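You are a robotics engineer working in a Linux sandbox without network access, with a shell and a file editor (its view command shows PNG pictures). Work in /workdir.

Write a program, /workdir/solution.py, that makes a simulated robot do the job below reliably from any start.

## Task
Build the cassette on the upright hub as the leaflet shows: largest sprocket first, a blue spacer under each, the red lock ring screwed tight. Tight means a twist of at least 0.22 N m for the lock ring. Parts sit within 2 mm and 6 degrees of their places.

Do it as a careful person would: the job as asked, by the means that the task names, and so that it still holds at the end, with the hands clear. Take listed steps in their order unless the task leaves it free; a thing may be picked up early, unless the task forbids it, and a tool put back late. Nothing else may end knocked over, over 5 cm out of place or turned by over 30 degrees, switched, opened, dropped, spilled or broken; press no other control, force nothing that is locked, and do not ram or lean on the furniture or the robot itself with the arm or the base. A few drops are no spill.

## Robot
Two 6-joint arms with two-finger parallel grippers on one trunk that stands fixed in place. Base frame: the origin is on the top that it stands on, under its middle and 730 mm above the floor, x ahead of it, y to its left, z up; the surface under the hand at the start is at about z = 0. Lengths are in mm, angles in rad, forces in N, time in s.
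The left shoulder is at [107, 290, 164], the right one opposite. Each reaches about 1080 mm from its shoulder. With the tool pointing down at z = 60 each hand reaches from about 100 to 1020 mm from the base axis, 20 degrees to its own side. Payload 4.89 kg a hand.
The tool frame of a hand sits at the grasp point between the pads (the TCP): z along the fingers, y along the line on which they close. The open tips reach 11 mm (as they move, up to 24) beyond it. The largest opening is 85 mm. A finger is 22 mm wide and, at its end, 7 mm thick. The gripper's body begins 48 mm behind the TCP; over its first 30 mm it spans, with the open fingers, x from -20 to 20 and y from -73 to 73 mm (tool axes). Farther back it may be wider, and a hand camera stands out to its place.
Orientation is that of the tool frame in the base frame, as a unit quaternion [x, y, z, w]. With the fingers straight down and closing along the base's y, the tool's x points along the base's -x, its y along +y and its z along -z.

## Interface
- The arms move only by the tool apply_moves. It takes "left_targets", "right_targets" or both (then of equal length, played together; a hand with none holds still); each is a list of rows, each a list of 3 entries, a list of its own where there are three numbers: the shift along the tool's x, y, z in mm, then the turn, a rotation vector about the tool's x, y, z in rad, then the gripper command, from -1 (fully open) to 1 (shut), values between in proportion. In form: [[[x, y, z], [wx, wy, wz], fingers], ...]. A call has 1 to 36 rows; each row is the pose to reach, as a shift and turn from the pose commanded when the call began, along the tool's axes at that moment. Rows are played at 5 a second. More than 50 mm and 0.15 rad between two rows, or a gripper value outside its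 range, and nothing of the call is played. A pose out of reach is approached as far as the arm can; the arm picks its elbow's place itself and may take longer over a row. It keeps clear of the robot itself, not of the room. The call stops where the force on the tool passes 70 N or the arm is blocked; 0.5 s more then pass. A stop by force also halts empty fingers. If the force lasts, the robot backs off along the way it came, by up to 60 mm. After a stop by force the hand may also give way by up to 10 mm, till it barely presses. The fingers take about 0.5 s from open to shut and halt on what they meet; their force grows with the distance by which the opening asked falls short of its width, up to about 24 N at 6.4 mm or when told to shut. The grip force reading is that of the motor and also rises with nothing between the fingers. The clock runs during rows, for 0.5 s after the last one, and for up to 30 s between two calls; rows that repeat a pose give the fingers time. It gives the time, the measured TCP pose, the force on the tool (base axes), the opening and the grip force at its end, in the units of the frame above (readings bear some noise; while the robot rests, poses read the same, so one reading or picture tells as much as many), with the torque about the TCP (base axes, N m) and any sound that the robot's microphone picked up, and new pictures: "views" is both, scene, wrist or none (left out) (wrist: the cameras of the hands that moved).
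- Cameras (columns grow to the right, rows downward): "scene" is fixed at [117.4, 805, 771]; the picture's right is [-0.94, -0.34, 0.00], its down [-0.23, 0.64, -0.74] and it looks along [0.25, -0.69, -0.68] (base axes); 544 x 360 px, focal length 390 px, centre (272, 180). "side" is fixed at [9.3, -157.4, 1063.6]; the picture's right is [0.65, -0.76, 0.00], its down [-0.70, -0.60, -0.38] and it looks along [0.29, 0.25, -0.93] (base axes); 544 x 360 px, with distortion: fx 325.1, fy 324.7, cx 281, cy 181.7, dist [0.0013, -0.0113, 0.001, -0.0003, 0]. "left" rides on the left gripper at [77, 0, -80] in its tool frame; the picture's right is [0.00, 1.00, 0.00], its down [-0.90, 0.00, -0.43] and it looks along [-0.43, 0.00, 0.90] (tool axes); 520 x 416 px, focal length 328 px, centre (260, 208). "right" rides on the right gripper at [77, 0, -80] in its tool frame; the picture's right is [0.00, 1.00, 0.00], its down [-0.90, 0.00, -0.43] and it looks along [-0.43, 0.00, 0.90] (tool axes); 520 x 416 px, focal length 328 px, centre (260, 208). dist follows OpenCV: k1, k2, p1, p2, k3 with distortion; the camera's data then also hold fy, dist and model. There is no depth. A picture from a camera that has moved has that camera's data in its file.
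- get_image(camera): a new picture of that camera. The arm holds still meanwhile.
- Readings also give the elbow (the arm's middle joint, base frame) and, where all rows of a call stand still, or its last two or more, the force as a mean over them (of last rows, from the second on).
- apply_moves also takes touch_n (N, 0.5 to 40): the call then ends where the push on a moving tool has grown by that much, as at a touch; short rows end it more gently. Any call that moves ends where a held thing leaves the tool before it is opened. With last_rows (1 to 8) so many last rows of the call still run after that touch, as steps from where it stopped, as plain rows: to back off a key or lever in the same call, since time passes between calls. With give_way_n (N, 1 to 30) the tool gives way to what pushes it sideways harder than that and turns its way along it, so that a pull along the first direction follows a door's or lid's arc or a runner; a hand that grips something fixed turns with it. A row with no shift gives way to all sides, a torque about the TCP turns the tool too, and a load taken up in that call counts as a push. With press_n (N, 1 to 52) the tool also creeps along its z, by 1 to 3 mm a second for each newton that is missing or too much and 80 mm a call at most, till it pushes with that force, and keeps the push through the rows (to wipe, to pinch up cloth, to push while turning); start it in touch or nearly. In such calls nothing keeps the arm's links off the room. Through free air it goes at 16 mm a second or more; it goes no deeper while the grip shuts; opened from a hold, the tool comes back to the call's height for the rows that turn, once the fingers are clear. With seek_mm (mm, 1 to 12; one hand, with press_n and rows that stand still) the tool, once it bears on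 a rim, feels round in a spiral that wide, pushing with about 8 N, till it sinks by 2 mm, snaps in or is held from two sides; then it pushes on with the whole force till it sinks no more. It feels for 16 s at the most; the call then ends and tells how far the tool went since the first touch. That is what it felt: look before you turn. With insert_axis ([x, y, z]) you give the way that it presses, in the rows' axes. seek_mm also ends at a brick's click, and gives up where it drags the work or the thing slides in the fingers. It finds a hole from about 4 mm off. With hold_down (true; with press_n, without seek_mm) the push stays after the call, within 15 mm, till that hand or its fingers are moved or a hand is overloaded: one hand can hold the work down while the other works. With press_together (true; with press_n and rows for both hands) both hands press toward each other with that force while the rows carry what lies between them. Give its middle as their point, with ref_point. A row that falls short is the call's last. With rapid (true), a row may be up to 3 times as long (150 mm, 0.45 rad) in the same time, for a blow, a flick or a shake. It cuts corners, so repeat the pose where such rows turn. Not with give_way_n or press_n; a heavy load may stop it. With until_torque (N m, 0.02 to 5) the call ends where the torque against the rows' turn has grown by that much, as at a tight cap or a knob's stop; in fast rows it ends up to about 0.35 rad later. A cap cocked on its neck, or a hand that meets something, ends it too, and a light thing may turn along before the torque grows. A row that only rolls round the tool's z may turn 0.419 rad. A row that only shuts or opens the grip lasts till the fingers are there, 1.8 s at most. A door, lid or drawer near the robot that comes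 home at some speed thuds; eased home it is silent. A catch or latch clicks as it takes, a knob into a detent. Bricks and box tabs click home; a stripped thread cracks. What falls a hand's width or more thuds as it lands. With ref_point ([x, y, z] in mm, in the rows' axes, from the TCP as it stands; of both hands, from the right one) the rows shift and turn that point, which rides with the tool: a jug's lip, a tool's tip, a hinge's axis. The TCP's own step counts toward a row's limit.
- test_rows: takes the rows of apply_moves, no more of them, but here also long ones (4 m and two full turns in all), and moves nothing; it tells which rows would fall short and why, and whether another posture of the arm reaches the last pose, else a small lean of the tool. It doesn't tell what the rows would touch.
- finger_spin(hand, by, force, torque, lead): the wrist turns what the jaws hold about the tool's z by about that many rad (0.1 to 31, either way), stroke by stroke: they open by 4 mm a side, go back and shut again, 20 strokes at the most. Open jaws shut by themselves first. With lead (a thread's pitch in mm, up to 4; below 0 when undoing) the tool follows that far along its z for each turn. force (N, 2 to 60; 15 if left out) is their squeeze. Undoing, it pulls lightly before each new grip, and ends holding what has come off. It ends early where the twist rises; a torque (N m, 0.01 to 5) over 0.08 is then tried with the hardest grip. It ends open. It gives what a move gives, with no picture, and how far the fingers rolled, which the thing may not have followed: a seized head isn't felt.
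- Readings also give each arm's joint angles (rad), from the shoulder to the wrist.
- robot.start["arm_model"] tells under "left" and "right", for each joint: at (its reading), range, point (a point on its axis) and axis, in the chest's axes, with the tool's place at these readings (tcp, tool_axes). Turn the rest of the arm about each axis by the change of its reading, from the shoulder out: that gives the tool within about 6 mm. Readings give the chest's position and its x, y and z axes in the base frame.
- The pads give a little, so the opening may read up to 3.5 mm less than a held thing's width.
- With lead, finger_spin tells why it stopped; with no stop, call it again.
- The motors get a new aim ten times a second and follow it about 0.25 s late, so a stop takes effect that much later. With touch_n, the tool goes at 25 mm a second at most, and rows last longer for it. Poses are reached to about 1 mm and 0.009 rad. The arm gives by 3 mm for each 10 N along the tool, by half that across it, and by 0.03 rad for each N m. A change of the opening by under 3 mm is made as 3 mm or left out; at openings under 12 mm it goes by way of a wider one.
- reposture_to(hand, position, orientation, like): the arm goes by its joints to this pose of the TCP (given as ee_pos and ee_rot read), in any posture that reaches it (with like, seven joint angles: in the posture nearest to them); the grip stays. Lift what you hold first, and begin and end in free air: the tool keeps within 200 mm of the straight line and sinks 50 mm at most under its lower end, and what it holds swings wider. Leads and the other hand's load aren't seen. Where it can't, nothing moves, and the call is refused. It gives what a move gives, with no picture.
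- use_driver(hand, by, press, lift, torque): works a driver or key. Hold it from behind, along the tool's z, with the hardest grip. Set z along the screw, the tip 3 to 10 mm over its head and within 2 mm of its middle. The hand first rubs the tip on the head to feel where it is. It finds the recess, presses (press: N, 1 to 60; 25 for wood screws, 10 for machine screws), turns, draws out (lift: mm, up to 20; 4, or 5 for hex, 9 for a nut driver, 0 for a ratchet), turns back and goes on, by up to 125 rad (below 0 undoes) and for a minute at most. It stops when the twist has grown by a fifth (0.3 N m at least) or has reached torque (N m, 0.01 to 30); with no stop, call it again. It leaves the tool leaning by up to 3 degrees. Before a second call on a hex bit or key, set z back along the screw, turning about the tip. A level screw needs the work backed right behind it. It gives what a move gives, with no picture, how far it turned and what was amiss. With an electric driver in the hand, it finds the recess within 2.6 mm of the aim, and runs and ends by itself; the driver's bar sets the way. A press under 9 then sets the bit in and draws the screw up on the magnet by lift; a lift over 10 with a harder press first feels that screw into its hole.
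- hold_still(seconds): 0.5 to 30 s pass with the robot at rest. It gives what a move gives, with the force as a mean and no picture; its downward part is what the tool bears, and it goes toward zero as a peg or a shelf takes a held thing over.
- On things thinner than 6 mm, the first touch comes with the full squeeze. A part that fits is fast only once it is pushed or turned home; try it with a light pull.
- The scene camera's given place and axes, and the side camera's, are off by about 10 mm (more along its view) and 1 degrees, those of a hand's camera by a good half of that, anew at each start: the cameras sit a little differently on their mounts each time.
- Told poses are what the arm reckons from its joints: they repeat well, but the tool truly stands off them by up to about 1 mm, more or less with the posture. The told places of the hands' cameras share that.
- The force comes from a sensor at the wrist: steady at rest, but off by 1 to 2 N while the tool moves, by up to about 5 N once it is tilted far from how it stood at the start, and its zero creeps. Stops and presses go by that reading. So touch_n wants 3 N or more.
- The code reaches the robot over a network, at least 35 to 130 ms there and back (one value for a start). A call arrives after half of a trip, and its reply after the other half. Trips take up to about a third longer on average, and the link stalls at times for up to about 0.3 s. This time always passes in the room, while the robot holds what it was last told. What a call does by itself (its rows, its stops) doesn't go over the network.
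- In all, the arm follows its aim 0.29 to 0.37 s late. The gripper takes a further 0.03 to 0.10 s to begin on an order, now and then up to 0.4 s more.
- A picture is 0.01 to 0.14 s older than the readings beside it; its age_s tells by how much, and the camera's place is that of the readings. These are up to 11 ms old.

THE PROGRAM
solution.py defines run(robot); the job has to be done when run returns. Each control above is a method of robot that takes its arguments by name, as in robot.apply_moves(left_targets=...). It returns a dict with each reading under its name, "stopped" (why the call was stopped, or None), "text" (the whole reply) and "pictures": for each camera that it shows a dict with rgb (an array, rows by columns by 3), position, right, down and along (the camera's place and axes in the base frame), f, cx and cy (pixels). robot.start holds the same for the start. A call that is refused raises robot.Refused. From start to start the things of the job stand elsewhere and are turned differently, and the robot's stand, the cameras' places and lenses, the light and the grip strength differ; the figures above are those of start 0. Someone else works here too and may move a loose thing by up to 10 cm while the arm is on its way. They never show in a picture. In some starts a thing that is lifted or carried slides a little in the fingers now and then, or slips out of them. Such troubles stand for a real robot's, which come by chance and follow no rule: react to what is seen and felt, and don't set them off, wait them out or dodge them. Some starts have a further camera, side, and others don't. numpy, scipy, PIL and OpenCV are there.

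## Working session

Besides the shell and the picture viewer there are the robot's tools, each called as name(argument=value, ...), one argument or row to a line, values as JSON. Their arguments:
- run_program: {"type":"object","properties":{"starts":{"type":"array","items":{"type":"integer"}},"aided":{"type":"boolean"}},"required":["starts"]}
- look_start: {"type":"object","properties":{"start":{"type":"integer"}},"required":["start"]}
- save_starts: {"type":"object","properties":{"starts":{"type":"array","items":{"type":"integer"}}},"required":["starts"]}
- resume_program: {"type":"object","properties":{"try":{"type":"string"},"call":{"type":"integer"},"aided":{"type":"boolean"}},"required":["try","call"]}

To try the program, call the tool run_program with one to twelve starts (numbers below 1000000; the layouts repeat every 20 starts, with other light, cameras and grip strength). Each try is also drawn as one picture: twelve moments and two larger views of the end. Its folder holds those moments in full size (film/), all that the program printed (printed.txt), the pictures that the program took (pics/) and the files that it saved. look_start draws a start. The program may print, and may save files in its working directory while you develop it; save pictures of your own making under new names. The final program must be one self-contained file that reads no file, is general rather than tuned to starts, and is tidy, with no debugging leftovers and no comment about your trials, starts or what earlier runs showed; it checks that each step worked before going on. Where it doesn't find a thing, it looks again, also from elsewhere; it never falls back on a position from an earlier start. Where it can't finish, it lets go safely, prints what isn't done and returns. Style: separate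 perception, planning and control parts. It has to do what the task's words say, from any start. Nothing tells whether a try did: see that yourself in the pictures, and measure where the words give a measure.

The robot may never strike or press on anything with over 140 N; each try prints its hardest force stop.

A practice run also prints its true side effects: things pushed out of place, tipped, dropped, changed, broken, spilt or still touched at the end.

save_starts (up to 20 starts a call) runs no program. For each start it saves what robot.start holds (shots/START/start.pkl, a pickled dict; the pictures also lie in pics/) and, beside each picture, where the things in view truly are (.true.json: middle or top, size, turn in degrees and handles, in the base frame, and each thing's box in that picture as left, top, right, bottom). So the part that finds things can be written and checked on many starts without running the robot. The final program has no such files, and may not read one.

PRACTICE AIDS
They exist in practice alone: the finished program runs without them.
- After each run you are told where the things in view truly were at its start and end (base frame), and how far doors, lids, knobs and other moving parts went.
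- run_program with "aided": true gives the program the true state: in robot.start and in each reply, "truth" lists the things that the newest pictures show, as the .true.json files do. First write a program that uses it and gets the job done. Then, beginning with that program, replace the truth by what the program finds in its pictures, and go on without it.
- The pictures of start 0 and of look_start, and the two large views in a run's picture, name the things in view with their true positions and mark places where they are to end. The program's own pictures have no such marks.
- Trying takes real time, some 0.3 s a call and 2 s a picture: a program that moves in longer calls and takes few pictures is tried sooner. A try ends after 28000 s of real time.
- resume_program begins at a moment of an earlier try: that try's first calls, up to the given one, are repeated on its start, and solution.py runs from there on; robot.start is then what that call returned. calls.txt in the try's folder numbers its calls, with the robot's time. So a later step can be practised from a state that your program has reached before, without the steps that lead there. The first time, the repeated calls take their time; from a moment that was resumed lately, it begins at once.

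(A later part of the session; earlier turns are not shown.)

```bash
cd /workdir; cat src/10_head.py src/30_plan.py
```

```text
"""Build a bicycle cassette on an upright hub with two arms.

Lengths are in mm and angles in rad, in the robot's base frame unless a name says otherwise.
The file has three parts: perception (pictures to poses), planning (poses to grasps and
paths) and control (arms, and the steps of the job with their checks).
"""
from dataclasses import dataclass
from itertools import product
from operator import itemgetter

import cv2
import numpy as np
from scipy.ndimage import gaussian_filter, map_coordinates, maximum_filter
from scipy.signal import fftconvolve
from scipy.spatial.transform import Rotation

# The work place. The leaflet stands behind the hub, and rises away from it.
BOARD_TOP = 12.0
POST_SEAT = 24.0
LEAFLET_FOOT, LEAFLET_SLOPE = 150.0, 1.73

# The hub. Its origin is the middle of its upper rim, and its x axis runs through a spline.
HUB_HEIGHT = 120.8
PLATE_HALF, PLATE_THICKNESS = (75.0, 50.0), 12.0
FLANGE_RADIUS, FLANGE_LEVEL = 29.8, -48.1
BARREL_RADIUS, LOWER_FLANGE_LEVEL = 17.0, -95.0
AXLE_RADIUS, AXLE_LEVEL = 6.1, 5.6
TIP_RADIUS, TIP_LEVEL = 5.1, 7.1
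RIM_RADIUS = 15.35
SPLINES, SPLINE_TOP, STACK_BASE = 9, -2.5, -37.0
THREAD_START, THREAD_PITCH = 3.0, 1.0

# The sprockets. A tooth's outline is given about the pitch circle, from gap to tip.
# A sprocket's x axis runs through a notch of its bore and a gap between its teeth.
CHAIN_PITCH = 12.7
TOOTH_OUTLINE = (-3.78, -3.65, -3.35, -2.6, -1.47, -0.3, 0.72, 1.97, 2.47, 2.77, 2.95)
BORE_RADIUS, NOTCH_RADIUS, NOTCH_WIDTH = 16.35, 17.45, np.radians(17.3)

# The lock ring: its knurled head, and the twist in N m that it is given (0.22 is the least).
KNURL_RADIUS, KNURL_HEIGHT = 19.55, 5.7
TIGHT = 0.33

# The gripper, in its tool frame.
FULL_OPENING = 85.3
CAMERA_PLACE = np.array([77.0, 0.0, -80.0])
CAMERA_LEAN = 0.444
STIFFNESS, SIDE_STIFFNESS = 3.3, 6.7

UP = np.array([0.0, 0.0, 1.0])


class Trouble(Exception):
    """A step cannot be completed."""


class BadGrip(Trouble):
    """A part has shifted so far in the fingers that it has to be gripped anew."""


class BadStack(Trouble):
    """Something is amiss under the lock ring, so that this has to come off again."""


def turn(vector):
    return Rotation.from_rotvec(vector).as_matrix()


def wrap(angle, period=2 * np.pi):
    return (angle + period / 2) % period - period / 2


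def heading(angle):
    """Level unit vectors at the given angles."""
    angle = np.asarray(angle, float)
    return np.stack([np.cos(angle), np.sin(angle), np.zeros_like(angle)], -1)


@dataclass(frozen=True)
class Pose:
    """A place p and axes R (as columns). a @ b is b, given in a's frame, seen from outside."""
    p: np.ndarray
    R: np.ndarray

    @staticmethod
    def level(p, yaw=0.0):
        return Pose(np.array(p, float), turn(UP * yaw))

    def __matmul__(self, other):
        return Pose(self.p + self.R @ other.p, self.R @ other.R)

    def inverse(self):
        return Pose(-self.R.T @ self.p, self.R.T)

    def apply(self, points):
        return np.asarray(points) @ self.R.T + self.p

    def shifted(self, shift):
        return Pose(self.p + shift, self.R)

    def at_height(self, z):
        return Pose(np.array([self.p[0], self.p[1], z]), self.R)

    def nudged(self, step):
        """This pose after a shift (step[:3]) and turn (step[3:]) along its own axes."""
        return self @ Pose(np.array(step[:3], float), turn(step[3:]))

    def step_to(self, other):
        local = self.inverse() @ other
        return np.r_[local.p, Rotation.from_matrix(local.R).as_rotvec()]

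    @property
    def yaw(self):
        return float(np.arctan2(self.R[1, 0] - self.R[0, 1], self.R[0, 0] + self.R[1, 1]))

    @property
    def tilt(self):
        return float(np.arccos(np.clip(self.R[2, 2], -1, 1)))


IDENTITY = Pose.level([0, 0, 0])
FINGERS_DOWN = Pose(np.zeros(3), np.diag([-1.0, 1.0, -1.0]))


def apart(one, other):
    """The level distance between two poses."""
    return float(np.linalg.norm((one.p - other.p)[:2]))


def tip_reach(opening):
    """How far the finger tips stand beyond the TCP: they swing on links as the jaws move."""
    return float(np.sqrt(57.15 ** 2 - (opening / 2 - 5) ** 2) - 32.7)


def pitch_radius(teeth):
    return CHAIN_PITCH / 2 / np.sin(np.pi / teeth)


@dataclass(frozen=True)
class Part:
    """A kind of part. Its origin is the middle of its top face; the finger tips go bite below that."""
    name: str
    radius: float
    bore: float
    height: float
    bite: float
    tint: str = None
    teeth: int = 0

    @property
    def width(self):
        return 2 * self.radius


SPACER = Part('spacer', radius=20.45, bore=17.7, height=3.0, bite=4.5, tint='blue')
LOCK_RING = Part('lock ring', radius=20.0, bore=11.0, height=10.5, bite=5.0, tint='red')
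UPTURNED_RING = Part('upturned lock ring', radius=20.0, bore=11.0, height=10.5, bite=10.0, tint='red')
SPROCKETS = [Part(f'{n}-tooth sprocket', radius=pitch_radius(n) + 1.9, bore=BORE_RADIUS, height=1.8, bite=4.2, teeth=n)
             for n in range(18, 10, -1)]

# The parts in their order, and how far above the hub's rim the underside of each is let go.
STACK = [part for sprocket in SPROCKETS for part in (SPACER, sprocket)] + [LOCK_RING]
SEATS = STACK_BASE + np.cumsum([0] + [part.height for part in STACK[:-1]])
STACK_TOP, SEATS[-1] = SEATS[-1], THREAD_START




# ======================================================================================
# Planning
# ======================================================================================

SIDES = {'left': 1, 'right': -1}
CROSSING = 62.0  # The TCP's height above the hub's rim while a hand moves across.
ASTRIDE = 32.0  # The opening at which the finger tips stand on a part's face, on both sides of its bore.


def line(start, *stations, stride, swing=0.13):
    """Poses along straight lines through the stations, at most stride and swing apart."""
    poses = []
    for station in stations:
        step = start.step_to(station)
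        count = int(np.ceil(max(np.linalg.norm(step[:3]) / stride, np.linalg.norm(step[3:]) / swing, 1)))
        poses += [start.nudged(step * (k + 1) / count) for k in range(count)]
        start = station
    return poses


def hand_at(place, yaw=0.0, lean=0.0):
    """The tool with its fingers down, leant about its closing axis and turned by yaw."""
    return Pose.level(place, yaw) @ Pose(np.zeros(3), turn([0, lean, 0])) @ FINGERS_DOWN


def hand_yaw(tool):
    return (tool @ FINGERS_DOWN).yaw


def turned_alike(one, other):
    return np.linalg.norm(one.step_to(other)[3:]) < 0.3


def by_the_front(start, stations):
    """The stations, with one more before each that is so far round that the short way could overwind the wrist."""
    for station in stations:
        turned = hand_yaw(station) - hand_yaw(start)
        if abs(turned) > 2.5:
            yield Pose((start.p + station.p) / 2, turn(UP * turned / 2) @ start.R)
        yield station
        start = station


def eye_at(place):
    """The tool pose that has the hand's camera at this place, looking straight down."""
    tool = hand_at(place, lean=CAMERA_LEAN)
    return tool.shifted(-tool.R @ CAMERA_PLACE)


def hub_lookouts():
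    """Tool poses from which to look for the hub, over the middle of the work place first."""
    return [eye_at([x, y, 400]) for x, y in ((370, 50), (370, -120), (370, 220), (450, 50), (290, 50))]


def mount_lookouts(hub):
    """Tool poses that show the hub from sides different enough to tell how the camera is mounted."""
    top = hub.p + UP * AXLE_LEVEL
    return [eye_at(top + UP * 150), hand_at(top + UP * 45, 1.2), hand_at(top + UP * 45, -1.2),
            hand_at(top + UP * 30), hand_at(top + [-30, 0, 90], lean=-0.25)]


def part_lookouts(hub, side, wide, attempt):
    """Tool poses from which to look for parts on one side of the hub; wide, all round the board as well.

    Each further attempt looks from somewhere a little different.
    """
    places = [(20, 130), (50, 270), (20, 400)]
    if wide:
        places = [(110, 0), (-50, 30), (-40, 170), (110, 190), (120, 420), (0, 420)]
    middle = hub.p + min(10 * attempt, 30) * heading(2.4 * attempt)
    return [eye_at([middle[0] + x, middle[1] + SIDES[side] * y, 380]) for x, y in places]


def parking(hub, side):
    return eye_at([hub.p[0] + 20, hub.p[1] + SIDES[side] * 245, 380])


def obstacles(hub, done, posts, loose):
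    """What stands in the way, as upright cylinders: rows of x, y, radius and top. posts are in the hub's frame."""
    ribs = heading(np.pi / 4 + np.arange(4) * np.pi / 2) * 20
    plate = hub.apply(list(product(np.linspace(-62, 62, 7), np.linspace(-37, 37, 5), [0])))
    leaflet = product(range(2, 90, 20), range(-160, 161, 32))
    steps = [(FLANGE_RADIUS, FLANGE_LEVEL), (NOTCH_RADIUS, 0), (AXLE_RADIUS, TIP_LEVEL)]
    steps += [(part.radius, seat + part.height) for part, seat in zip(STACK[:done], SEATS)]
    return np.array([(*hub.p[:2], radius + 2, hub.p[2] + level) for radius, level in steps]
                    + [(*place[:2], 15, BOARD_TOP + PLATE_THICKNESS) for place in plate]
                    + [(*hub.p[:2] + [LEAFLET_FOOT + x + 50, y], 50, LEAFLET_SLOPE * (x + 10)) for x, y in leaflet]
                    + [(*hub.apply(post)[:2], 18, POST_SEAT + 3) for post in posts]
                    + [(*hub.apply(post + rib)[:2], 3, POST_SEAT) for post in posts for rib in ribs]
                    + [(*pose.p[:2], part.radius, pose.p[2]) for part, pose in loose])


def clearance(tool, width, cylinders):
    """The least room between the cylinders or the board and a hand that closes on a thing of this width."""
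    tip = tip_reach(width)
    fingers = [(x, side * (width / 2 + out), z) for x in (-11, -5, 0, 5, 11) for side in (-1, 1)
               for out, z in ((0, tip), (5, tip), (11, tip), (17, tip - 20))]
    body = list(product((-20, 20), np.linspace(-73, 73, 7), (-45, -80)))
    body += product((45, 75, 102), (-45, -20, 0, 20, 45), (-58, -100))
    body += [42 * out + UP * z for out in heading(np.arange(12) * np.pi / 6) for z in (-80, -130)]
    points = tool.apply(fingers + body)
    aside = np.linalg.norm(points[:, None, :2] - cylinders[:, :2], axis=2) - cylinders[:, 2]
    room = np.maximum(aside, points[:, 2:] - cylinders[:, 3]).min()
    return min(room, points[len(fingers):, 2].min() - BOARD_TOP - 10)


def placing(part, held, hub):
    """The hub's frame, turned by as many splines as leave the part looking the same and the wrist least turned."""
    yaw = hand_yaw(hub @ held.inverse())
    return hub @ Pose.level([0, 0, 0], wrap(yaw, 2 * np.pi / np.gcd(part.teeth, SPLINES)) - yaw)


def grips(part, pose, hub, seat, cylinders, tried):
    """The tool's poses in the part's frame, best first.

    A good grip is clear of everything, has the jaws level and the wrist little turned both here and at the hub,
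    and is unlike the grips that were tried. On a sprocket, the angles go by sixths of a spline.
    The hand leans where it has to: near the robot, near the hub, and on a part that lies aslant.
    """
    # The top spacer has to get past the ends of the splines before the finger tips meet the sprocket under it.
    bite = part.height + 0.4 if part is SPACER and seat > SPLINE_TOP - 4 else part.bite
    first, count = (0, 6 * SPLINES) if part.teeth else (hub.yaw - pose.yaw, 24)
    angles = first + np.arange(count) * 2 * np.pi / count

    def rated(angle, lean):
        hold = hand_at(UP * -1.5, angle, lean)
        hold = hold.nudged([0, 0, bite - 1.5 - tip_reach(part.width), 0, 0, 0])
        tool, placed = pose @ hold, placing(part, hold.inverse(), hub) @ hold
        yaws = np.abs([hand_yaw(tool), hand_yaw(placed)])
        turned = np.hypot(*yaws) + 100 * (yaws.max() > 3)
        aslant = 8 * abs(tool.R[2, 1]) + 4 * abs(lean) + 8 * max(np.pi - tool.tilt - 0.5, 0)
        cramped = 0.5 * max(2 - clearance(tool, part.width, cylinders), 0)
        repeated = sum(4 * (abs(hold.R[:, 1] @ other.R[:, 1]) > np.cos(0.07)) for other in tried)
        return turned + aslant + cramped + repeated, hold

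    best = [rating for lean in (0, 0.22, 0.4, 0.55, -0.22, -0.4)
            for rating in sorted((rated(angle, lean) for angle in angles), key=itemgetter(0))[:6]]
    return [hold for _, hold in sorted(best, key=itemgetter(0))]


def room_around(places, cylinders):
    return (np.linalg.norm(places[..., None, :2] - cylinders[:, :2], axis=-1) - cylinders[:, 2]).min(-1)


def roomier(part, pose, hub, cylinders):
    """The pose of a flat part once it is turned somewhat, and slid in a free line to where an upright hand has room.

    The hand needs more of it behind the hub, since its camera stands out toward the robot.
    """
    lengths = np.arange(0, 61, 5)
    places = pose.p + heading(np.arange(24) * np.pi / 12)[:, None] * lengths[:, None]
    room = room_around(places, cylinders[cylinders[:, 3] > pose.p[2]]) - part.radius
    blocked = np.minimum.accumulate(room, 1) < min(room[0, 0], 0) - 1
    room = np.minimum(room, room_around(places, np.array([(hub.p[0] + x, hub.p[1], 85) for x in (0, 55)])))
    merit = np.minimum(room, 18) - 0.05 * lengths - 100 * blocked
    return Pose.level(places.reshape(-1, 3)[merit.argmax()], pose.yaw + 0.5)


def presses(part, pose, goal, cylinders):
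    """The tool's poses in a flat part's frame, best first, with the finger tips on its face to take it to the goal.

    Where room is short the hand stands off the middle toward one side, and leans to that side too.
    """
    def rated(yaw, side, lean):
        hold = hand_at(heading(yaw) * side * (part.radius - 11), yaw, side * lean)
        hold = hold.nudged([11 * np.sign(side * lean), 0, -tip_reach(ASTRIDE), 0, 0, 0])
        turned = max(abs(hand_yaw(end @ hold)) for end in (pose, goal))
        cramped = max(2 - min(clearance(end @ hold, ASTRIDE, cylinders) for end in (pose, goal)), 0)
        return turned + 100 * (turned > 2.8) + abs(side) + 4 * lean + cramped, hold

    stances = [(0, 0), *product((-1, 1), (0, 0.15, 0.35, 0.55))]
    ratings = [rated(yaw, *stance) for yaw in np.arange(18) * np.pi / 9 for stance in stances]
    return [hold for _, hold in sorted(ratings, key=itemgetter(0))[:30]]


def overhead(tool, hub):
    """The tool drawn back from a low pose, high enough to pass over the hub."""
    return tool.nudged([0, 0, -100, 0, 0, 0]).at_height(hub.p[2] + CROSSING)


def ring_hold(yaw=0.0):
    """The tool's pose in the lock ring's frame, with the fingers round its head and clear of what is under that."""
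    return hand_at(UP * (tip_reach(LOCK_RING.width) - 4.3), yaw)


def handover(hub, side, held):
    """The tool poses in which one hand holds the upturned ring out, and the other can take it from opposite.

    They meet on a slanting line, along which neither wrist is stretched straight.
    """
    slant = Pose(np.zeros(3), turn([-SIDES[side] * np.pi / 2 - 0.4, 0, 0]))
    ring = Pose.level([hub.p[0] - 55, hub.p[1], 450], -0.5) @ slant
    giving = ring @ Pose.level([0, 0, 0], -hand_yaw(held.inverse())) @ held.inverse()
    return giving, ring @ Pose(UP * -LOCK_RING.height, turn([np.pi, 0, 0])) @ ring_hold(np.pi / 2)


def overhang(part, held):
    """How far the corners of the finger tips stand below the held part."""
    corners = list(product((-11, 11), (-part.radius, part.radius), [tip_reach(part.width)]))
    return -held.inverse().apply(corners)[:, 2].min() - part.height


def is_seated(part, local, seat, slack=1.0):
    """Whether a part, given in the hub's frame, is in its place. slack widens the limits across and about the axle.

    A spacer that is on the splines will go down with the next sprocket. The lock ring has to sit on its thread.
    """
    above, centred = local.p[2] - part.height - seat, apart(local, IDENTITY) < 1.3 * slack
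    if part is SPACER:
        return centred and (above < 1.5 or local.p[2] < SPLINE_TOP + 0.5)
    if part is LOCK_RING:
        return centred and above < 1.5 and local.tilt < 0.09
    turned = abs(wrap(local.yaw, 2 * np.pi / np.gcd(part.teeth, SPLINES)))
    return centred and above < 1.2 and local.tilt < 0.05 and turned < 0.06 * slack


def free_spot(hub, cylinders):
    """The place on the board, on the robot's side of the hub, that is farthest from everything."""
    spots = hub.p + 120 * heading(np.linspace(np.pi / 2, 3 * np.pi / 2, 13))
    return np.r_[spots[room_around(spots, cylinders).argmax(), :2], BOARD_TOP]


def circling(frame, heights, radius, tilts=0.0):
    """Poses of a part that sinks through the heights while it circles and twists, and ends in the middle.

    One side of a tilted part gets past an edge first, and the circling then draws the rest after it.
    """
    poses = []
    for k, (z, tilt) in enumerate(zip(heights, np.broadcast_to(tilts, len(heights)))):
        fade = min((len(heights) - 1 - k) / 4, 1)
        twist = turn(UP * 0.03 * np.sign(fade) * (-1) ** (k // 2))
        place = frame.p + heading(k * np.pi / 3) * radius * fade + UP * z
        poses.append(Pose(place, turn([0, tilt, 0]) @ twist @ frame.R))
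    return poses
```

```bash
cd /workdir; cat src/40_arm.py; sed -n 1,270p src/50_job.py
```

```text
# ======================================================================================
# Control
# ======================================================================================


class Arm:
    """One arm. It keeps track of the commanded pose (aim), since rows are given relative to that."""

    def __init__(self, robot, side):
        self.robot, self.side = robot, side
        self.reading = robot.start
        self.mount, self.offsets = IDENTITY, []
        self.rim_height = BOARD_TOP + HUB_HEIGHT
        self.aim = self.pose
        self.asked = self.opening  # The fingers go to this opening during the next move.

    def _read(self, name):
        return self.reading[f'{self.side}_{name}']

    @property
    def pose(self):
        return Pose(np.array(self._read('ee_pos'), float), Rotation.from_quat(self._read('ee_rot')).as_matrix())

    @property
    def opening(self):
        return float(self._read('grip_width'))

    @property
    def force(self):
        return np.array(self._read('force'), float)

    @property
    def twist(self):
        return float(self._read('wrist_torque')[2])

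    def holds(self, part):
        return self.asked < part.width - 3 and -1.2 < self.opening - part.width < 2.5

    def look(self):
        """A new view. Its told place is off the arm's readings by one amount along the tool and one in the room."""
        picture = self.robot.get_image(camera=self.side)['pictures'][self.side]
        tool = View(picture, self.opening).tool
        self.offsets.append((np.c_[tool.R, np.eye(3)], tool.p - self.pose.p))
        terms, offsets = map(np.concatenate, zip(*self.offsets))
        amounts = np.linalg.solve(terms.T @ terms + 0.002 * np.eye(6), terms.T @ offsets)
        view = View(picture, self.opening, self.mount, terms[-3:] @ amounts)
        keep(view)  # DEV
        return view

    def _rows(self, poses):
        steps = [self.aim.step_to(pose) for pose in poses]
        fingers = float(np.clip(1 - 2 * self.asked / FULL_OPENING, -1, 1))
        return {f'{self.side}_targets': [[step[:3].tolist(), step[3:].tolist(), fingers] for step in steps]}

    def can_reach(self, *stations):
        return 'fall short' not in self.robot.test_rows(**self._rows(by_the_front(self.aim, stations)))['text']

    def follow(self, poses, **options):
        """Play the poses as rows. Returns whether the last one was reached."""
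        poses = line(self.aim, *poses, stride=45)
        for first in range(0, len(poses), 36):
            batch = poses[first:first + 36]
            self.reading = self.robot.apply_moves(**self._rows(batch), views='none', **options)
            self.aim = batch[-1]
            miss = self.aim.step_to(self.pose)
            if self.reading['stopped'] or np.linalg.norm(miss[:3]) > 12 or np.linalg.norm(miss[3:]) > 0.05:
                trace('stop', self.side, ps(self.pose @ FINGERS_DOWN), self.force, self.reading['stopped'])  # DEV
                self.aim = self.pose
                return False
            if np.linalg.norm(miss[:3]) > 2 + np.linalg.norm(self.force) / STIFFNESS:
                self.aim = self.pose.shifted(-self.force / [SIDE_STIFFNESS, SIDE_STIFFNESS, STIFFNESS])
        return True

    def try_move(self, *stations, stride=35.0, **options):
        return self.follow(line(self.aim, *by_the_front(self.aim, stations), stride=stride), **options)

    def move(self, *stations, **options):
        if not self.try_move(*stations, **options):
            raise Trouble(f"the {self.side} hand did not get through ({self.reading['stopped'] or 'out of reach'})")

    def go_if_possible(self, pose):
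        """Move to the pose if it is within reach, and return whether it is."""
        reachable = self.can_reach(pose)
        if reachable:
            self.move(pose)
        return reachable

    def set_opening(self, opening):
        self.asked = opening
        self.follow([self.aim] * 2)

    def spin(self, part, **options):
        """Turn the part stroke by stroke, then rise a little and unwind the wrist. Returns the reply's text."""
        wrist = self._read('joint angles')[-1]
        self.reading = self.robot.finger_spin(hand=self.side, **options)
        text, wound = self.reading['text'], self._read('joint angles')[-1] - wrist
        self.aim = self.pose
        self.asked = 0 if self.opening < part.width + 2.5 else part.width + 14
        lifted = self.aim.shifted(UP * 8)
        self.move(lifted, stride=4, touch_n=8)
        self.follow([lifted.nudged([0, 0, 0, 0, 0, wound * k / 3]) for k in (1, 2, 3)])
        return text


class Job:
    """The steps of the job. Each one checks its result, and raises Trouble if that is wrong."""

    def __init__(self, robot):
        self.arms = {side: Arm(robot, side) for side in SIDES}
        self.arm = self.arms['right']
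        self.hub = None
        self.posts = []  # Their places, in the hub's frame.
        self.loose = []  # The kinds and poses of the parts that are known to lie about.
        self.done = 0  # How many parts of the stack are in their places.
        self.held = None  # The pose of the part in the fingers, in the tool frame.
        self.upturned = False  # Whether the lock ring, as the hand takes it, has its threaded end up.
        self.attempt = 0  # How many attempts at the present part have gone before.
        self.visited = []  # The poses at which the present part has been gone for.
        self.tried = []  # The grips that have been tried on it, as tool poses in its frame.

    @property
    def part(self):
        return UPTURNED_RING if self.upturned else STACK[min(self.done, len(STACK) - 1)]

    @property
    def seat(self):
        return SEATS[min(self.done, len(STACK) - 1)]

    @property
    def obstacles(self):
        return obstacles(self.hub, self.done, self.posts, self.loose)

    # ----- moving about

    def rise(self):
        """Lift the hand straight out of the work, then to where it can cross."""
        arm = self.arm
        crossing = arm.aim.at_height(self.hub.p[2] + CROSSING)
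        if arm.aim.p[2] > crossing.p[2] - 5:
            return
        if apart(arm.aim, self.hub) < 40:
            if self.held is not None:  # A part that is jammed must not take the hub along.
                arm.move(arm.aim.shifted(UP * 4))
                arm.move(arm.aim.at_height(max(arm.aim.p[2], crossing.p[2] - 30)), stride=4, touch_n=9)
            arm.move(crossing, stride=10)
        else:
            lifted = arm.aim.shifted(UP * 15)
            arm.move(*line(arm.aim, lifted, stride=5), overhead(arm.aim, self.hub), stride=30)

    def park(self):
        self.rise()
        self.arm.move(parking(self.hub, self.arm.side))

    def use(self, arm):
        """Work with this arm from now on. The other one leaves the middle first."""
        if arm is not self.arm:
            self.park()
        self.arm, self.hub = arm, self.hub.at_height(arm.rim_height)

    # ----- getting to know the work place

    def prepare(self):
        for arm in self.arms.values():
            arm.asked = FULL_OPENING
            arm.move(arm.aim.at_height(max(arm.aim.p[2], 330)), eye_at([370, SIDES[arm.side] * 330, 380]))
        self.locate_hub()
        for side in ('right', 'left'):
            self.use(self.arms[side])
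            self.calibrate()
            self.survey(side)
        self.posts = [self.hub.inverse().apply(pose.p) for part, pose in self.loose
                      if part is not LOCK_RING and abs(pose.p[2] - part.height - POST_SEAT) < 5]

    def locate_hub(self):
        """Find the hub from high up. Its plate looks the same after half a turn, so the nearer turn is taken."""
        lookouts = ([eye_at([*self.hub.p[:2], 400])] if self.hub else []) + hub_lookouts()
        for lookout in lookouts:
            hub = find_hub(self.arm.look()) if self.arm.go_if_possible(lookout) else None
            if hub and self.hub:
                hub = Pose.level(hub.at_height(self.hub.p[2]).p, self.hub.yaw + wrap(hub.yaw - self.hub.yaw, np.pi))
            if hub:
                self.hub = hub
                return
        raise Trouble('the hub is not to be seen')

    def calibrate(self):
        """Learn how the arm's camera is mounted, and with it the hub's exact pose. Touch settles the height."""
        arm = self.arm
        for _ in range(3):
            views = [arm.look() for lookout in mount_lookouts(self.hub) if arm.go_if_possible(lookout)]
            result = fit_mount(views, self.hub, 2) if len(views) > 3 else None
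            felt = result and self.feel_axle(result[0])
            result = felt and fit_mount(views, felt, 0)
            self.rise()
            arm.asked = FULL_OPENING
            if result:
                self.hub, arm.mount = result
                arm.rim_height = self.hub.p[2]
                return
            self.locate_hub()
        raise Trouble(f'the pictures of the {arm.side} camera do not fit the hub')

    def feel_axle(self, hub):
        """The hub at the height at which the shut fingers meet the tip of its axle. None if they don't."""
        arm, level = self.arm, TIP_LEVEL + tip_reach(0)
        arm.asked = 0
        arm.move(hand_at(hub.p + UP * CROSSING))
        arm.try_move(hand_at(hub.p + UP * (level + 6)), stride=6, touch_n=6)
        free = arm.force[2]
        arm.try_move(hand_at(hub.at_height(min(hub.p[2], BOARD_TOP + HUB_HEIGHT)).p + UP * (level - 3)), stride=1.5)
        trace('felt', round(arm.pose.p[2] - level, 2), arm.force)  # DEV
        return hub.at_height(arm.pose.p[2] - level) if arm.force[2] - free > 2.5 else None

    def survey(self, side, wide=False):
        """Look over one side of the hub for the parts that are still to go on, and note where they lie."""
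        self.use(self.arms[side])
        self.rise()
        self.arm.asked = FULL_OPENING
        lookouts = part_lookouts(self.hub, side, wide, self.attempt)
        views = [self.arm.look() for lookout in lookouts if self.arm.go_if_possible(lookout)]
        found = find_parts(views, list(dict.fromkeys(STACK[self.done:])), self.hub)
        self.loose = found + [(part, pose) for part, pose in self.loose
                              if self.side_of(pose) != side and all(apart(pose, other) > 15 for _, other in found)]
        trace('survey', side, wide, *[f'{part.name[:2]}{np.round(pose.p).astype(int)}' for part, pose in found])  # DEV

    def side_of(self, pose):
        return 'left' if pose.p[1] > self.hub.p[1] else 'right'

    def look_for_part(self):
        """Take a part of the present kind off the list of loose ones, after looking for it if need be.

        The one nearest the robot goes first. A place that has twice been gone to in vain is the last resort.
        """
        sides = ['right', 'left'] if self.part.teeth else ['left', 'right']
        for search in [None, *product(sides, [False]), *product(sides, [True])]:
            if search:
                self.survey(*search)
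            choices = sorted((sum(apart(pose, other) < 25 for other in self.visited), pose.p[0], k)
                             for k, (kind, pose) in enumerate(self.loose) if kind is self.part)
            if choices and choices[0][0] < 2:
                break
        if not choices:
            raise Trouble(f'no {self.part.name} is to be seen')
        self.visited.append(self.loose.pop(choices[0][-1])[1])
        return self.visited[-1]

    def look_on_hub(self):
        """Look at the hub with the empty hand. Returns the view, and the present part's pose if it is there."""
        arm, part = self.arm, self.part
        arm.move(arm.aim.at_height(max(arm.aim.p[2], self.hub.p[2] + 42)),
                 hand_at(self.hub.p + UP * 45, hand_yaw(arm.aim)), stride=15)
        view = arm.look()
        self.track_hub([view])
        pose = see_on_hub(view, part, self.hub, STACK_TOP - 4.5 if part is LOCK_RING else self.seat)
        if pose and part.teeth and abs(wrap(pose.yaw - self.hub.yaw)) > 0.06:
            pose = keyed(view, part, pose)
        return view, pose

    def track_hub(self, views):
        hub = see_hub(views, self.hub)
        if hub is None:
            raise Trouble('the hub is not where it was')
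        self.hub = hub

    # ----- picking up and putting down

    def choose_grip(self, pose, arms, settle=False):
        """Go over to the first of the arms that reaches both the part and the hub. Returns its best pose on the part.

        With settle, the grips for which the hand is already turned go first.
        """
        part, hub = self.part, self.hub
        holds = grips(part, pose, hub, self.seat, self.obstacles, self.tried)
        holds.sort(key=lambda hold: settle and not turned_alike(self.arm.aim, pose @ hold))
        for arm, hold in product(arms, holds):
            self.use(arm)
            tool, placed = pose @ hold, placing(part, hold.inverse(), hub).shifted(UP * self.seat) @ hold
            if arm.can_reach(overhead(tool, hub), tool.shifted(UP * 25), tool,
                             overhead(tool, hub), overhead(placed, hub), placed):
                return tool
        raise Trouble(f'the {part.name} lies out of reach')

    def fetch(self):
        """Pick up a part of the present kind. Where the fingers miss it, they try at another angle.

        A thin part that lies flat needs an upright hand, so it is first slid away from the hub if it is too near.
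        """
        pose = self.look_for_part()
        arms = sorted(self.arms.values(), key=lambda arm: arm.side != self.side_of(pose))
        for misses in range(12):
            if self.part.height < 4 and pose.tilt < 0.1 and (misses or apart(pose, self.hub) < 65):
                pose = self.slide_clear(pose)
            tool = self.choose_grip(pose, arms)
            self.rise()
            self.arm.asked = FULL_OPENING
            self.arm.move(overhead(tool, self.hub))
            pose, tool = self.close_in(pose)
            if self.grasp(pose, tool):
                return
            print(f'The fingers missed the {self.part.name}.')
            self.let_go()
        raise Trouble(f'the fingers keep missing the {self.part.name}')

    def slide_clear(self, pose):
        """Press on a thin part that lies flat, turn it and slide it to more room. Returns where it should then lie."""
        arm, goal = self.arm, roomier(self.part, pose, self.hub, self.obstacles)
        self.rise()
        hold = next((hold for hold in presses(self.part, pose, goal, self.obstacles)
                     if arm.can_reach(overhead(pose @ hold, self.hub), pose @ hold, goal @ hold)), None)
        if hold is None:
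            return pose
        tool, arm.asked = pose @ hold, ASTRIDE
        arm.move(overhead(tool, self.hub))
        arm.move(tool.shifted(UP * 24), touch_n=6)
        arm.try_move(tool.shifted(UP * 6), tool.shifted(UP * -5), stride=3, touch_n=4)
        level = arm.pose.p[2] - 1.8
        trace('press', ps(pose), 'to', ps(goal), 'hand', round(np.degrees(hand_yaw(tool))), round(np.pi - tool.tilt, 2), np.round(hold.p[:2]), round(arm.pose.p[2] - tool.p[2], 1), arm.force)  # DEV
        if level < tool.p[2] + 2.5:
            arm.try_move(tool.at_height(level), (goal @ hold).at_height(level), stride=4, touch_n=14)
            trace('slid', np.round(arm.pose.p - (goal @ hold).p, 1), arm.force)  # DEV
        slid = arm.pose @ hold.inverse()
        arm.try_move(arm.aim.shifted(UP * 8), stride=4)
        return Pose.level(slid.at_height(pose.p[2]).p, slid.yaw)

    def close_in(self, pose):
        """Measure the part from above and again from close by. Returns its pose and the tool's pose to grip it."""
        arm, two_sided = self.arm, self.part in (LOCK_RING, UPTURNED_RING)
        above = [arm.look()]
        pose = see_nearby(above[0], self.part, pose)
        if pose and two_sided:
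            arm.move(arm.aim.shifted([0, -SIDES[arm.side] * 80, 0]))
            above.append(arm.look())
        views = above
        for looks in range(4):
            if pose and two_sided:
                self.upturned, pose = see_side_up(views, pose)
            pose = pose and see_lying(views, self.part, pose)
            if pose is None:
                break
            tool = self.choose_grip(pose, [arm], settle=looks > 1)
            if looks and turned_alike(arm.aim, tool):
                return pose, tool
            self.approach(pose, tool)
            views = above + [arm.look()]
        raise Trouble(f'the {self.part.name} is not where it was')

    def approach(self, pose, tool):
        self.rise()
        self.arm.asked = self.part.width + 14
        self.arm.move(overhead(tool, self.hub))
        if not self.arm.try_move(tool.shifted(pose.R[:, 2] * 24), touch_n=6):
            self.tried.append(pose.inverse() @ tool)
            raise Trouble(f'something is in the way to the {self.part.name}')

    def grasp(self, pose, tool):
        """Go down round the part, or till the finger tips touch what it lies on, grip it and lift it.

        The fingers first close to a light touch. Only a deep grip gets the full squeeze: from a shallow one
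        the pads would ride over the part. Returns whether the part is held.
        """
        arm, part = self.arm, self.part
        trace('pick', part.name, ps(pose), 'hand', round(np.degrees(hand_yaw(tool))), round(np.pi - tool.tilt, 2))  # DEV
        arm.asked = part.width + 6.5
        arm.try_move(tool.shifted(pose.R[:, 2] * 12), tool, stride=4, touch_n=5)
        arm.set_opening(part.width - 0.3)
        held = arm.pose.inverse() @ pose
        bite = overhang(part, held) + part.height
        arm.set_opening(part.width - (7 if bite > 3.8 else 3.8))
        trace('grip', arm.opening, 'bite', round(bite, 1), arm.force, np.round(tool.step_to(arm.pose)[:3], 1))  # DEV
        self.tried.append(pose.inverse() @ tool)
        if not arm.holds(part):
            return False
```

```bash
cd /workdir; sed -n 270,520p src/50_job.py
```

```text
            return False
        self.held = held
        self.rise()
        return True

    def let_go(self):
        """Open the fingers and draw them back a little, so that they no longer bear on anything."""
        self.held, self.upturned = None, False
        self.arm.set_opening(self.part.width + 10)
        self.arm.try_move(self.arm.aim.shifted(UP * 8), stride=4)

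    def set_down(self):
        """Lay the held part on a free spot of the board."""
        spot = free_spot(self.hub, self.obstacles)
        place = placing(self.part, self.held, Pose.level(spot + UP * self.part.height, self.hub.yaw))
        tool = place @ self.held.inverse()
        self.rise()
        self.arm.move(overhead(tool, self.hub))
        self.arm.try_move(tool.shifted(UP * 30), tool, stride=8, touch_n=5)
        self.let_go()

    # ----- putting on

    def carrying(self, underside):
        """The tool pose that has the held part over the hub, its underside at this height above the rim."""
        place = placing(self.part, self.held, self.hub).shifted(UP * (underside + self.part.height))
        return place @ self.held.inverse()

    def underside(self):
        return (self.arm.pose @ self.held).p[2] - self.part.height - self.hub.p[2]

    def line_up(self):
        """Bring the part just over the axle. On the way the camera gets a free view of the hub."""
        arm, views = self.arm, []
        arm.move(self.carrying(36).shifted(55 * heading(hand_yaw(self.carrying(0)))))
        self.measure(views)
        arm.move(self.carrying(26))
        arm.move(self.carrying(TIP_LEVEL + 7), stride=6, touch_n=6)
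        self.measure(views)

    def measure(self, views):
        """Add a view, and measure in it both the held part and the hub."""
        views.append(self.arm.look())
        held = see_held(views[-1], self.part, self.held) if self.arm.holds(self.part) else None
        if held is None:
            raise BadGrip(f'the {self.part.name} is not in the fingers as it was')
        self.held = held
        trace('held', ps(FINGERS_DOWN @ held))  # DEV
        self.track_hub(views)

    def slide_on(self, radius):
        """Work the part past the hub's rim and the ends of its splines, and down as far as the fingers can go."""
        arm, part, hold = self.arm, self.part, self.held.inverse()
        frame = placing(part, self.held, self.hub).shifted(UP * part.height)
        end = self.seat + max(overhang(part, self.held) - (SPACER.height if part.teeth else 0), 0)
        past = max(SPLINE_TOP - 4, end)
        heights = np.linspace(2.4, past, max(int((2.4 - past) / 0.25), 6))
        tilts = 0.07 * np.clip((heights - past) / 2, 0, 1)
        arm.move(frame.shifted(UP * max(4, past)) @ hold, stride=4, touch_n=5)
        arm.follow([pose @ hold for pose in circling(frame, heights, radius, tilts)])
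        trace('entry', round(self.underside(), 1), 'of', round(past, 1), arm.force, arm.twist)  # DEV
        if past > end and arm.force[2] < 5 and not arm.reading['stopped']:
            frame = frame.shifted(arm.force * [1, 1, 0] / SIDE_STIFFNESS)
            heights = np.linspace(past, end, int(past - end) + 5)
            arm.follow([pose @ hold for pose in circling(frame, heights, 0.5)], touch_n=12)
            trace('down', round(self.underside(), 1), 'of', round(end, 1), arm.force, arm.twist)  # DEV
        if self.underside() > end + 2 or not arm.holds(part):
            raise Trouble(f'the {part.name} did not go down')

    def start_thread(self):
        """Lower the lock ring gently till it bears on its thread."""
        self.arm.move(self.carrying(THREAD_START + 4), stride=4, touch_n=5)
        self.arm.try_move(self.carrying(THREAD_START - 2.5), stride=0.5, touch_n=4)
        trace('ring down', round(self.underside(), 1), self.arm.force)  # DEV

    def put_on(self, on_hub=False):
        """Get the present part into its place, whatever goes amiss on the way. on_hub: it may be there already."""
        part, entries, self.visited, self.tried = self.part, 0, [], []
        for self.attempt in range(14):
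            try:
                if on_hub:
                    _, pose = self.look_on_hub()
                    if pose and is_seated(part, self.hub.inverse() @ pose, self.seat):
                        self.done += 1
                        return
                    on_hub = pose is not None
                    if on_hub:
                        self.regrip(pose)
                if self.held is None:
                    self.fetch()
                if self.upturned:
                    self.turn_over()
                on_hub = False
                self.line_up()
                entries += 1
                if part is LOCK_RING:
                    self.start_thread()
                else:
                    self.slide_on(min(0.5 + 0.3 * entries, 1.7))
                self.let_go()
                on_hub = True
            except Trouble as trouble:
                self.regroup(trouble)
                # The hub and the board are searched by turns, but no spacer is fetched while one may be on the hub.
                on_hub = self.held is None and (part is SPACER or not on_hub)
        raise Trouble(f'the {part.name} would not go on')

    def regrip(self, pose):
        """Lift the present part off the hub, where it sits badly."""
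        print(f'The {self.part.name} is not in its place.')
        tool = self.choose_grip(pose, [self.arm])
        self.approach(pose, tool)
        if not self.grasp(pose, tool):
            raise Trouble(f'the fingers missed the {self.part.name}')

    def regroup(self, trouble):
        """Get clear after a mishap, and find the hub anew."""
        print(f'Trying again: {trouble}.')
        trace('TROUBLE', trouble)  # DEV
        arm = self.arm
        try:
            if not arm.holds(self.part):
                self.let_go()
            elif isinstance(trouble, BadGrip):
                self.set_down()
            self.rise()
        except Trouble:
            self.let_go()
            self.rise()
        if self.held is None:
            self.loose = []
        self.locate_hub()

    # ----- the lock ring

    def turn_over(self):
        """Pass the upturned lock ring to the other hand, which takes it from the opposite side."""
        giver, taker = sorted(self.arms.values(), key=lambda arm: arm is not self.arm)
        giving, taking = handover(self.hub, giver.side, self.held)
        taker.asked = LOCK_RING.width + 14
        try:
            taker.move(taking.nudged([0, 0, -130, 0, 0, 0]))
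            giver.move(giver.aim.at_height(giving.p[2]), giving)
            taker.move(taking.nudged([0, 0, -30, 0, 0, 0]), stride=15)
            taker.move(taking, stride=4, touch_n=6)
            taker.set_opening(LOCK_RING.width - 7)
            trace('taken', taker.opening, taker.force, giver.force)  # DEV
            if not taker.holds(LOCK_RING):
                raise Trouble('the other hand missed the lock ring')
            giver, taker = taker, giver
            self.arm, self.hub = giver, self.hub.at_height(giver.rim_height)
            self.held, self.upturned = ring_hold().inverse(), False
        finally:
            taker.set_opening(LOCK_RING.width + 14)
            taker.move(taker.aim.nudged([0, 0, -130, 0, 0, 0]), parking(self.hub, taker.side), stride=20)
        self.arm.move(hand_at(self.arm.aim.p))

    def look_at_ring(self):
        """The height of the lock ring's top over the rim, and whether the sprocket under it is in its place."""
        view, ring = self.look_on_hub()
        if ring is None:
            raise Trouble('the lock ring is not on the hub')
        sprocket = see_under_ring(view, ring, self.hub)
        seated = sprocket and is_seated(SPROCKETS[-1], self.hub.inverse() @ sprocket, SEATS[-2], slack=1.4)
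        return ring.p[2] - self.hub.p[2], bool(seated)

    def turn_ring(self, top, turns):
        """Turn the lock ring by its head, clear of the sprocket. Returns whether the twist rose to TIGHT."""
        self.arm.asked = LOCK_RING.width + 10
        self.arm.move(Pose.level(self.hub.p + UP * top) @ ring_hold(), stride=5, touch_n=5)
        options = dict(torque=TIGHT, lead=THREAD_PITCH) if turns > 0 else dict(force=40, lead=-THREAD_PITCH)
        text = self.arm.spin(LOCK_RING, by=turns * 2 * np.pi, **options)
        trace('spin', round(top, 1), [l for l in text.split('\n') if not l.startswith(('left', 'right', 'chest', 'clock', 'truth'))])  # DEV
        return 'rose to the torque' in text

    def tighten(self):
        """Screw the lock ring down till it is felt to be tight, and see that it lies on the top sprocket."""
        tight = False
        for _ in range(7):
            top, seated = self.look_at_ring()
            if not seated:
                raise BadStack('the top sprocket has shifted under the lock ring')
            if tight and top > STACK_TOP + KNURL_HEIGHT + 1.8:
                raise BadStack('the lock ring jams before it is down')
            if tight:
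                return
            tight = self.turn_ring(top, 3)
        raise BadStack('the lock ring does not get tight')

    def take_ring_off(self):
        """Unscrew the lock ring and lay it down."""
        for _ in range(5):
            top, _ = self.look_at_ring()
            self.turn_ring(top, -3)
            if self.arm.holds(LOCK_RING):
                self.held = ring_hold().inverse()
                self.set_down()
                self.rise()
                self.done = len(STACK) - 2
                return
        raise Trouble('the lock ring does not come off')

    # ----- the whole job

    def build(self):
        self.prepare()
        for attempt in range(4):
            while self.done < len(STACK):
                self.put_on(on_hub=attempt > 0)
            try:
                self.tighten()
                return
            except BadStack as trouble:
                print(f'Taking the lock ring off again: {trouble}.')
                trace('TROUBLE', trouble)  # DEV
                self.take_ring_off()
            except Trouble as trouble:
                self.regroup(trouble)
                self.done -= 1
        raise Trouble('the lock ring would not go on properly')

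    def withdraw(self):
        """Lay down what is still held, and take the hand out of the work."""
        if self.held is not None and self.arm.holds(self.part):
            self.set_down()
        if self.hub:
            self.let_go()
            self.park()

    def report(self):
        missing = [part.name for part in STACK[self.done:]]
        return (f"not on the hub: {', '.join(missing)}; " if missing else '') + 'the lock ring is not known to be tight'


def run(robot):
    job = Job(robot)
    setup(job)  # DEV
    try:
        job.build()
        print('The cassette is built and the lock ring is tight.')
    except (Trouble, robot.Refused) as trouble:
        print(f'Not done ({trouble}): {job.report()}.')
    try:
        job.withdraw()
    except (Trouble, robot.Refused) as trouble:
        print(f'The hand could not be taken clear: {trouble}.')
    finish(job)  # DEV
```

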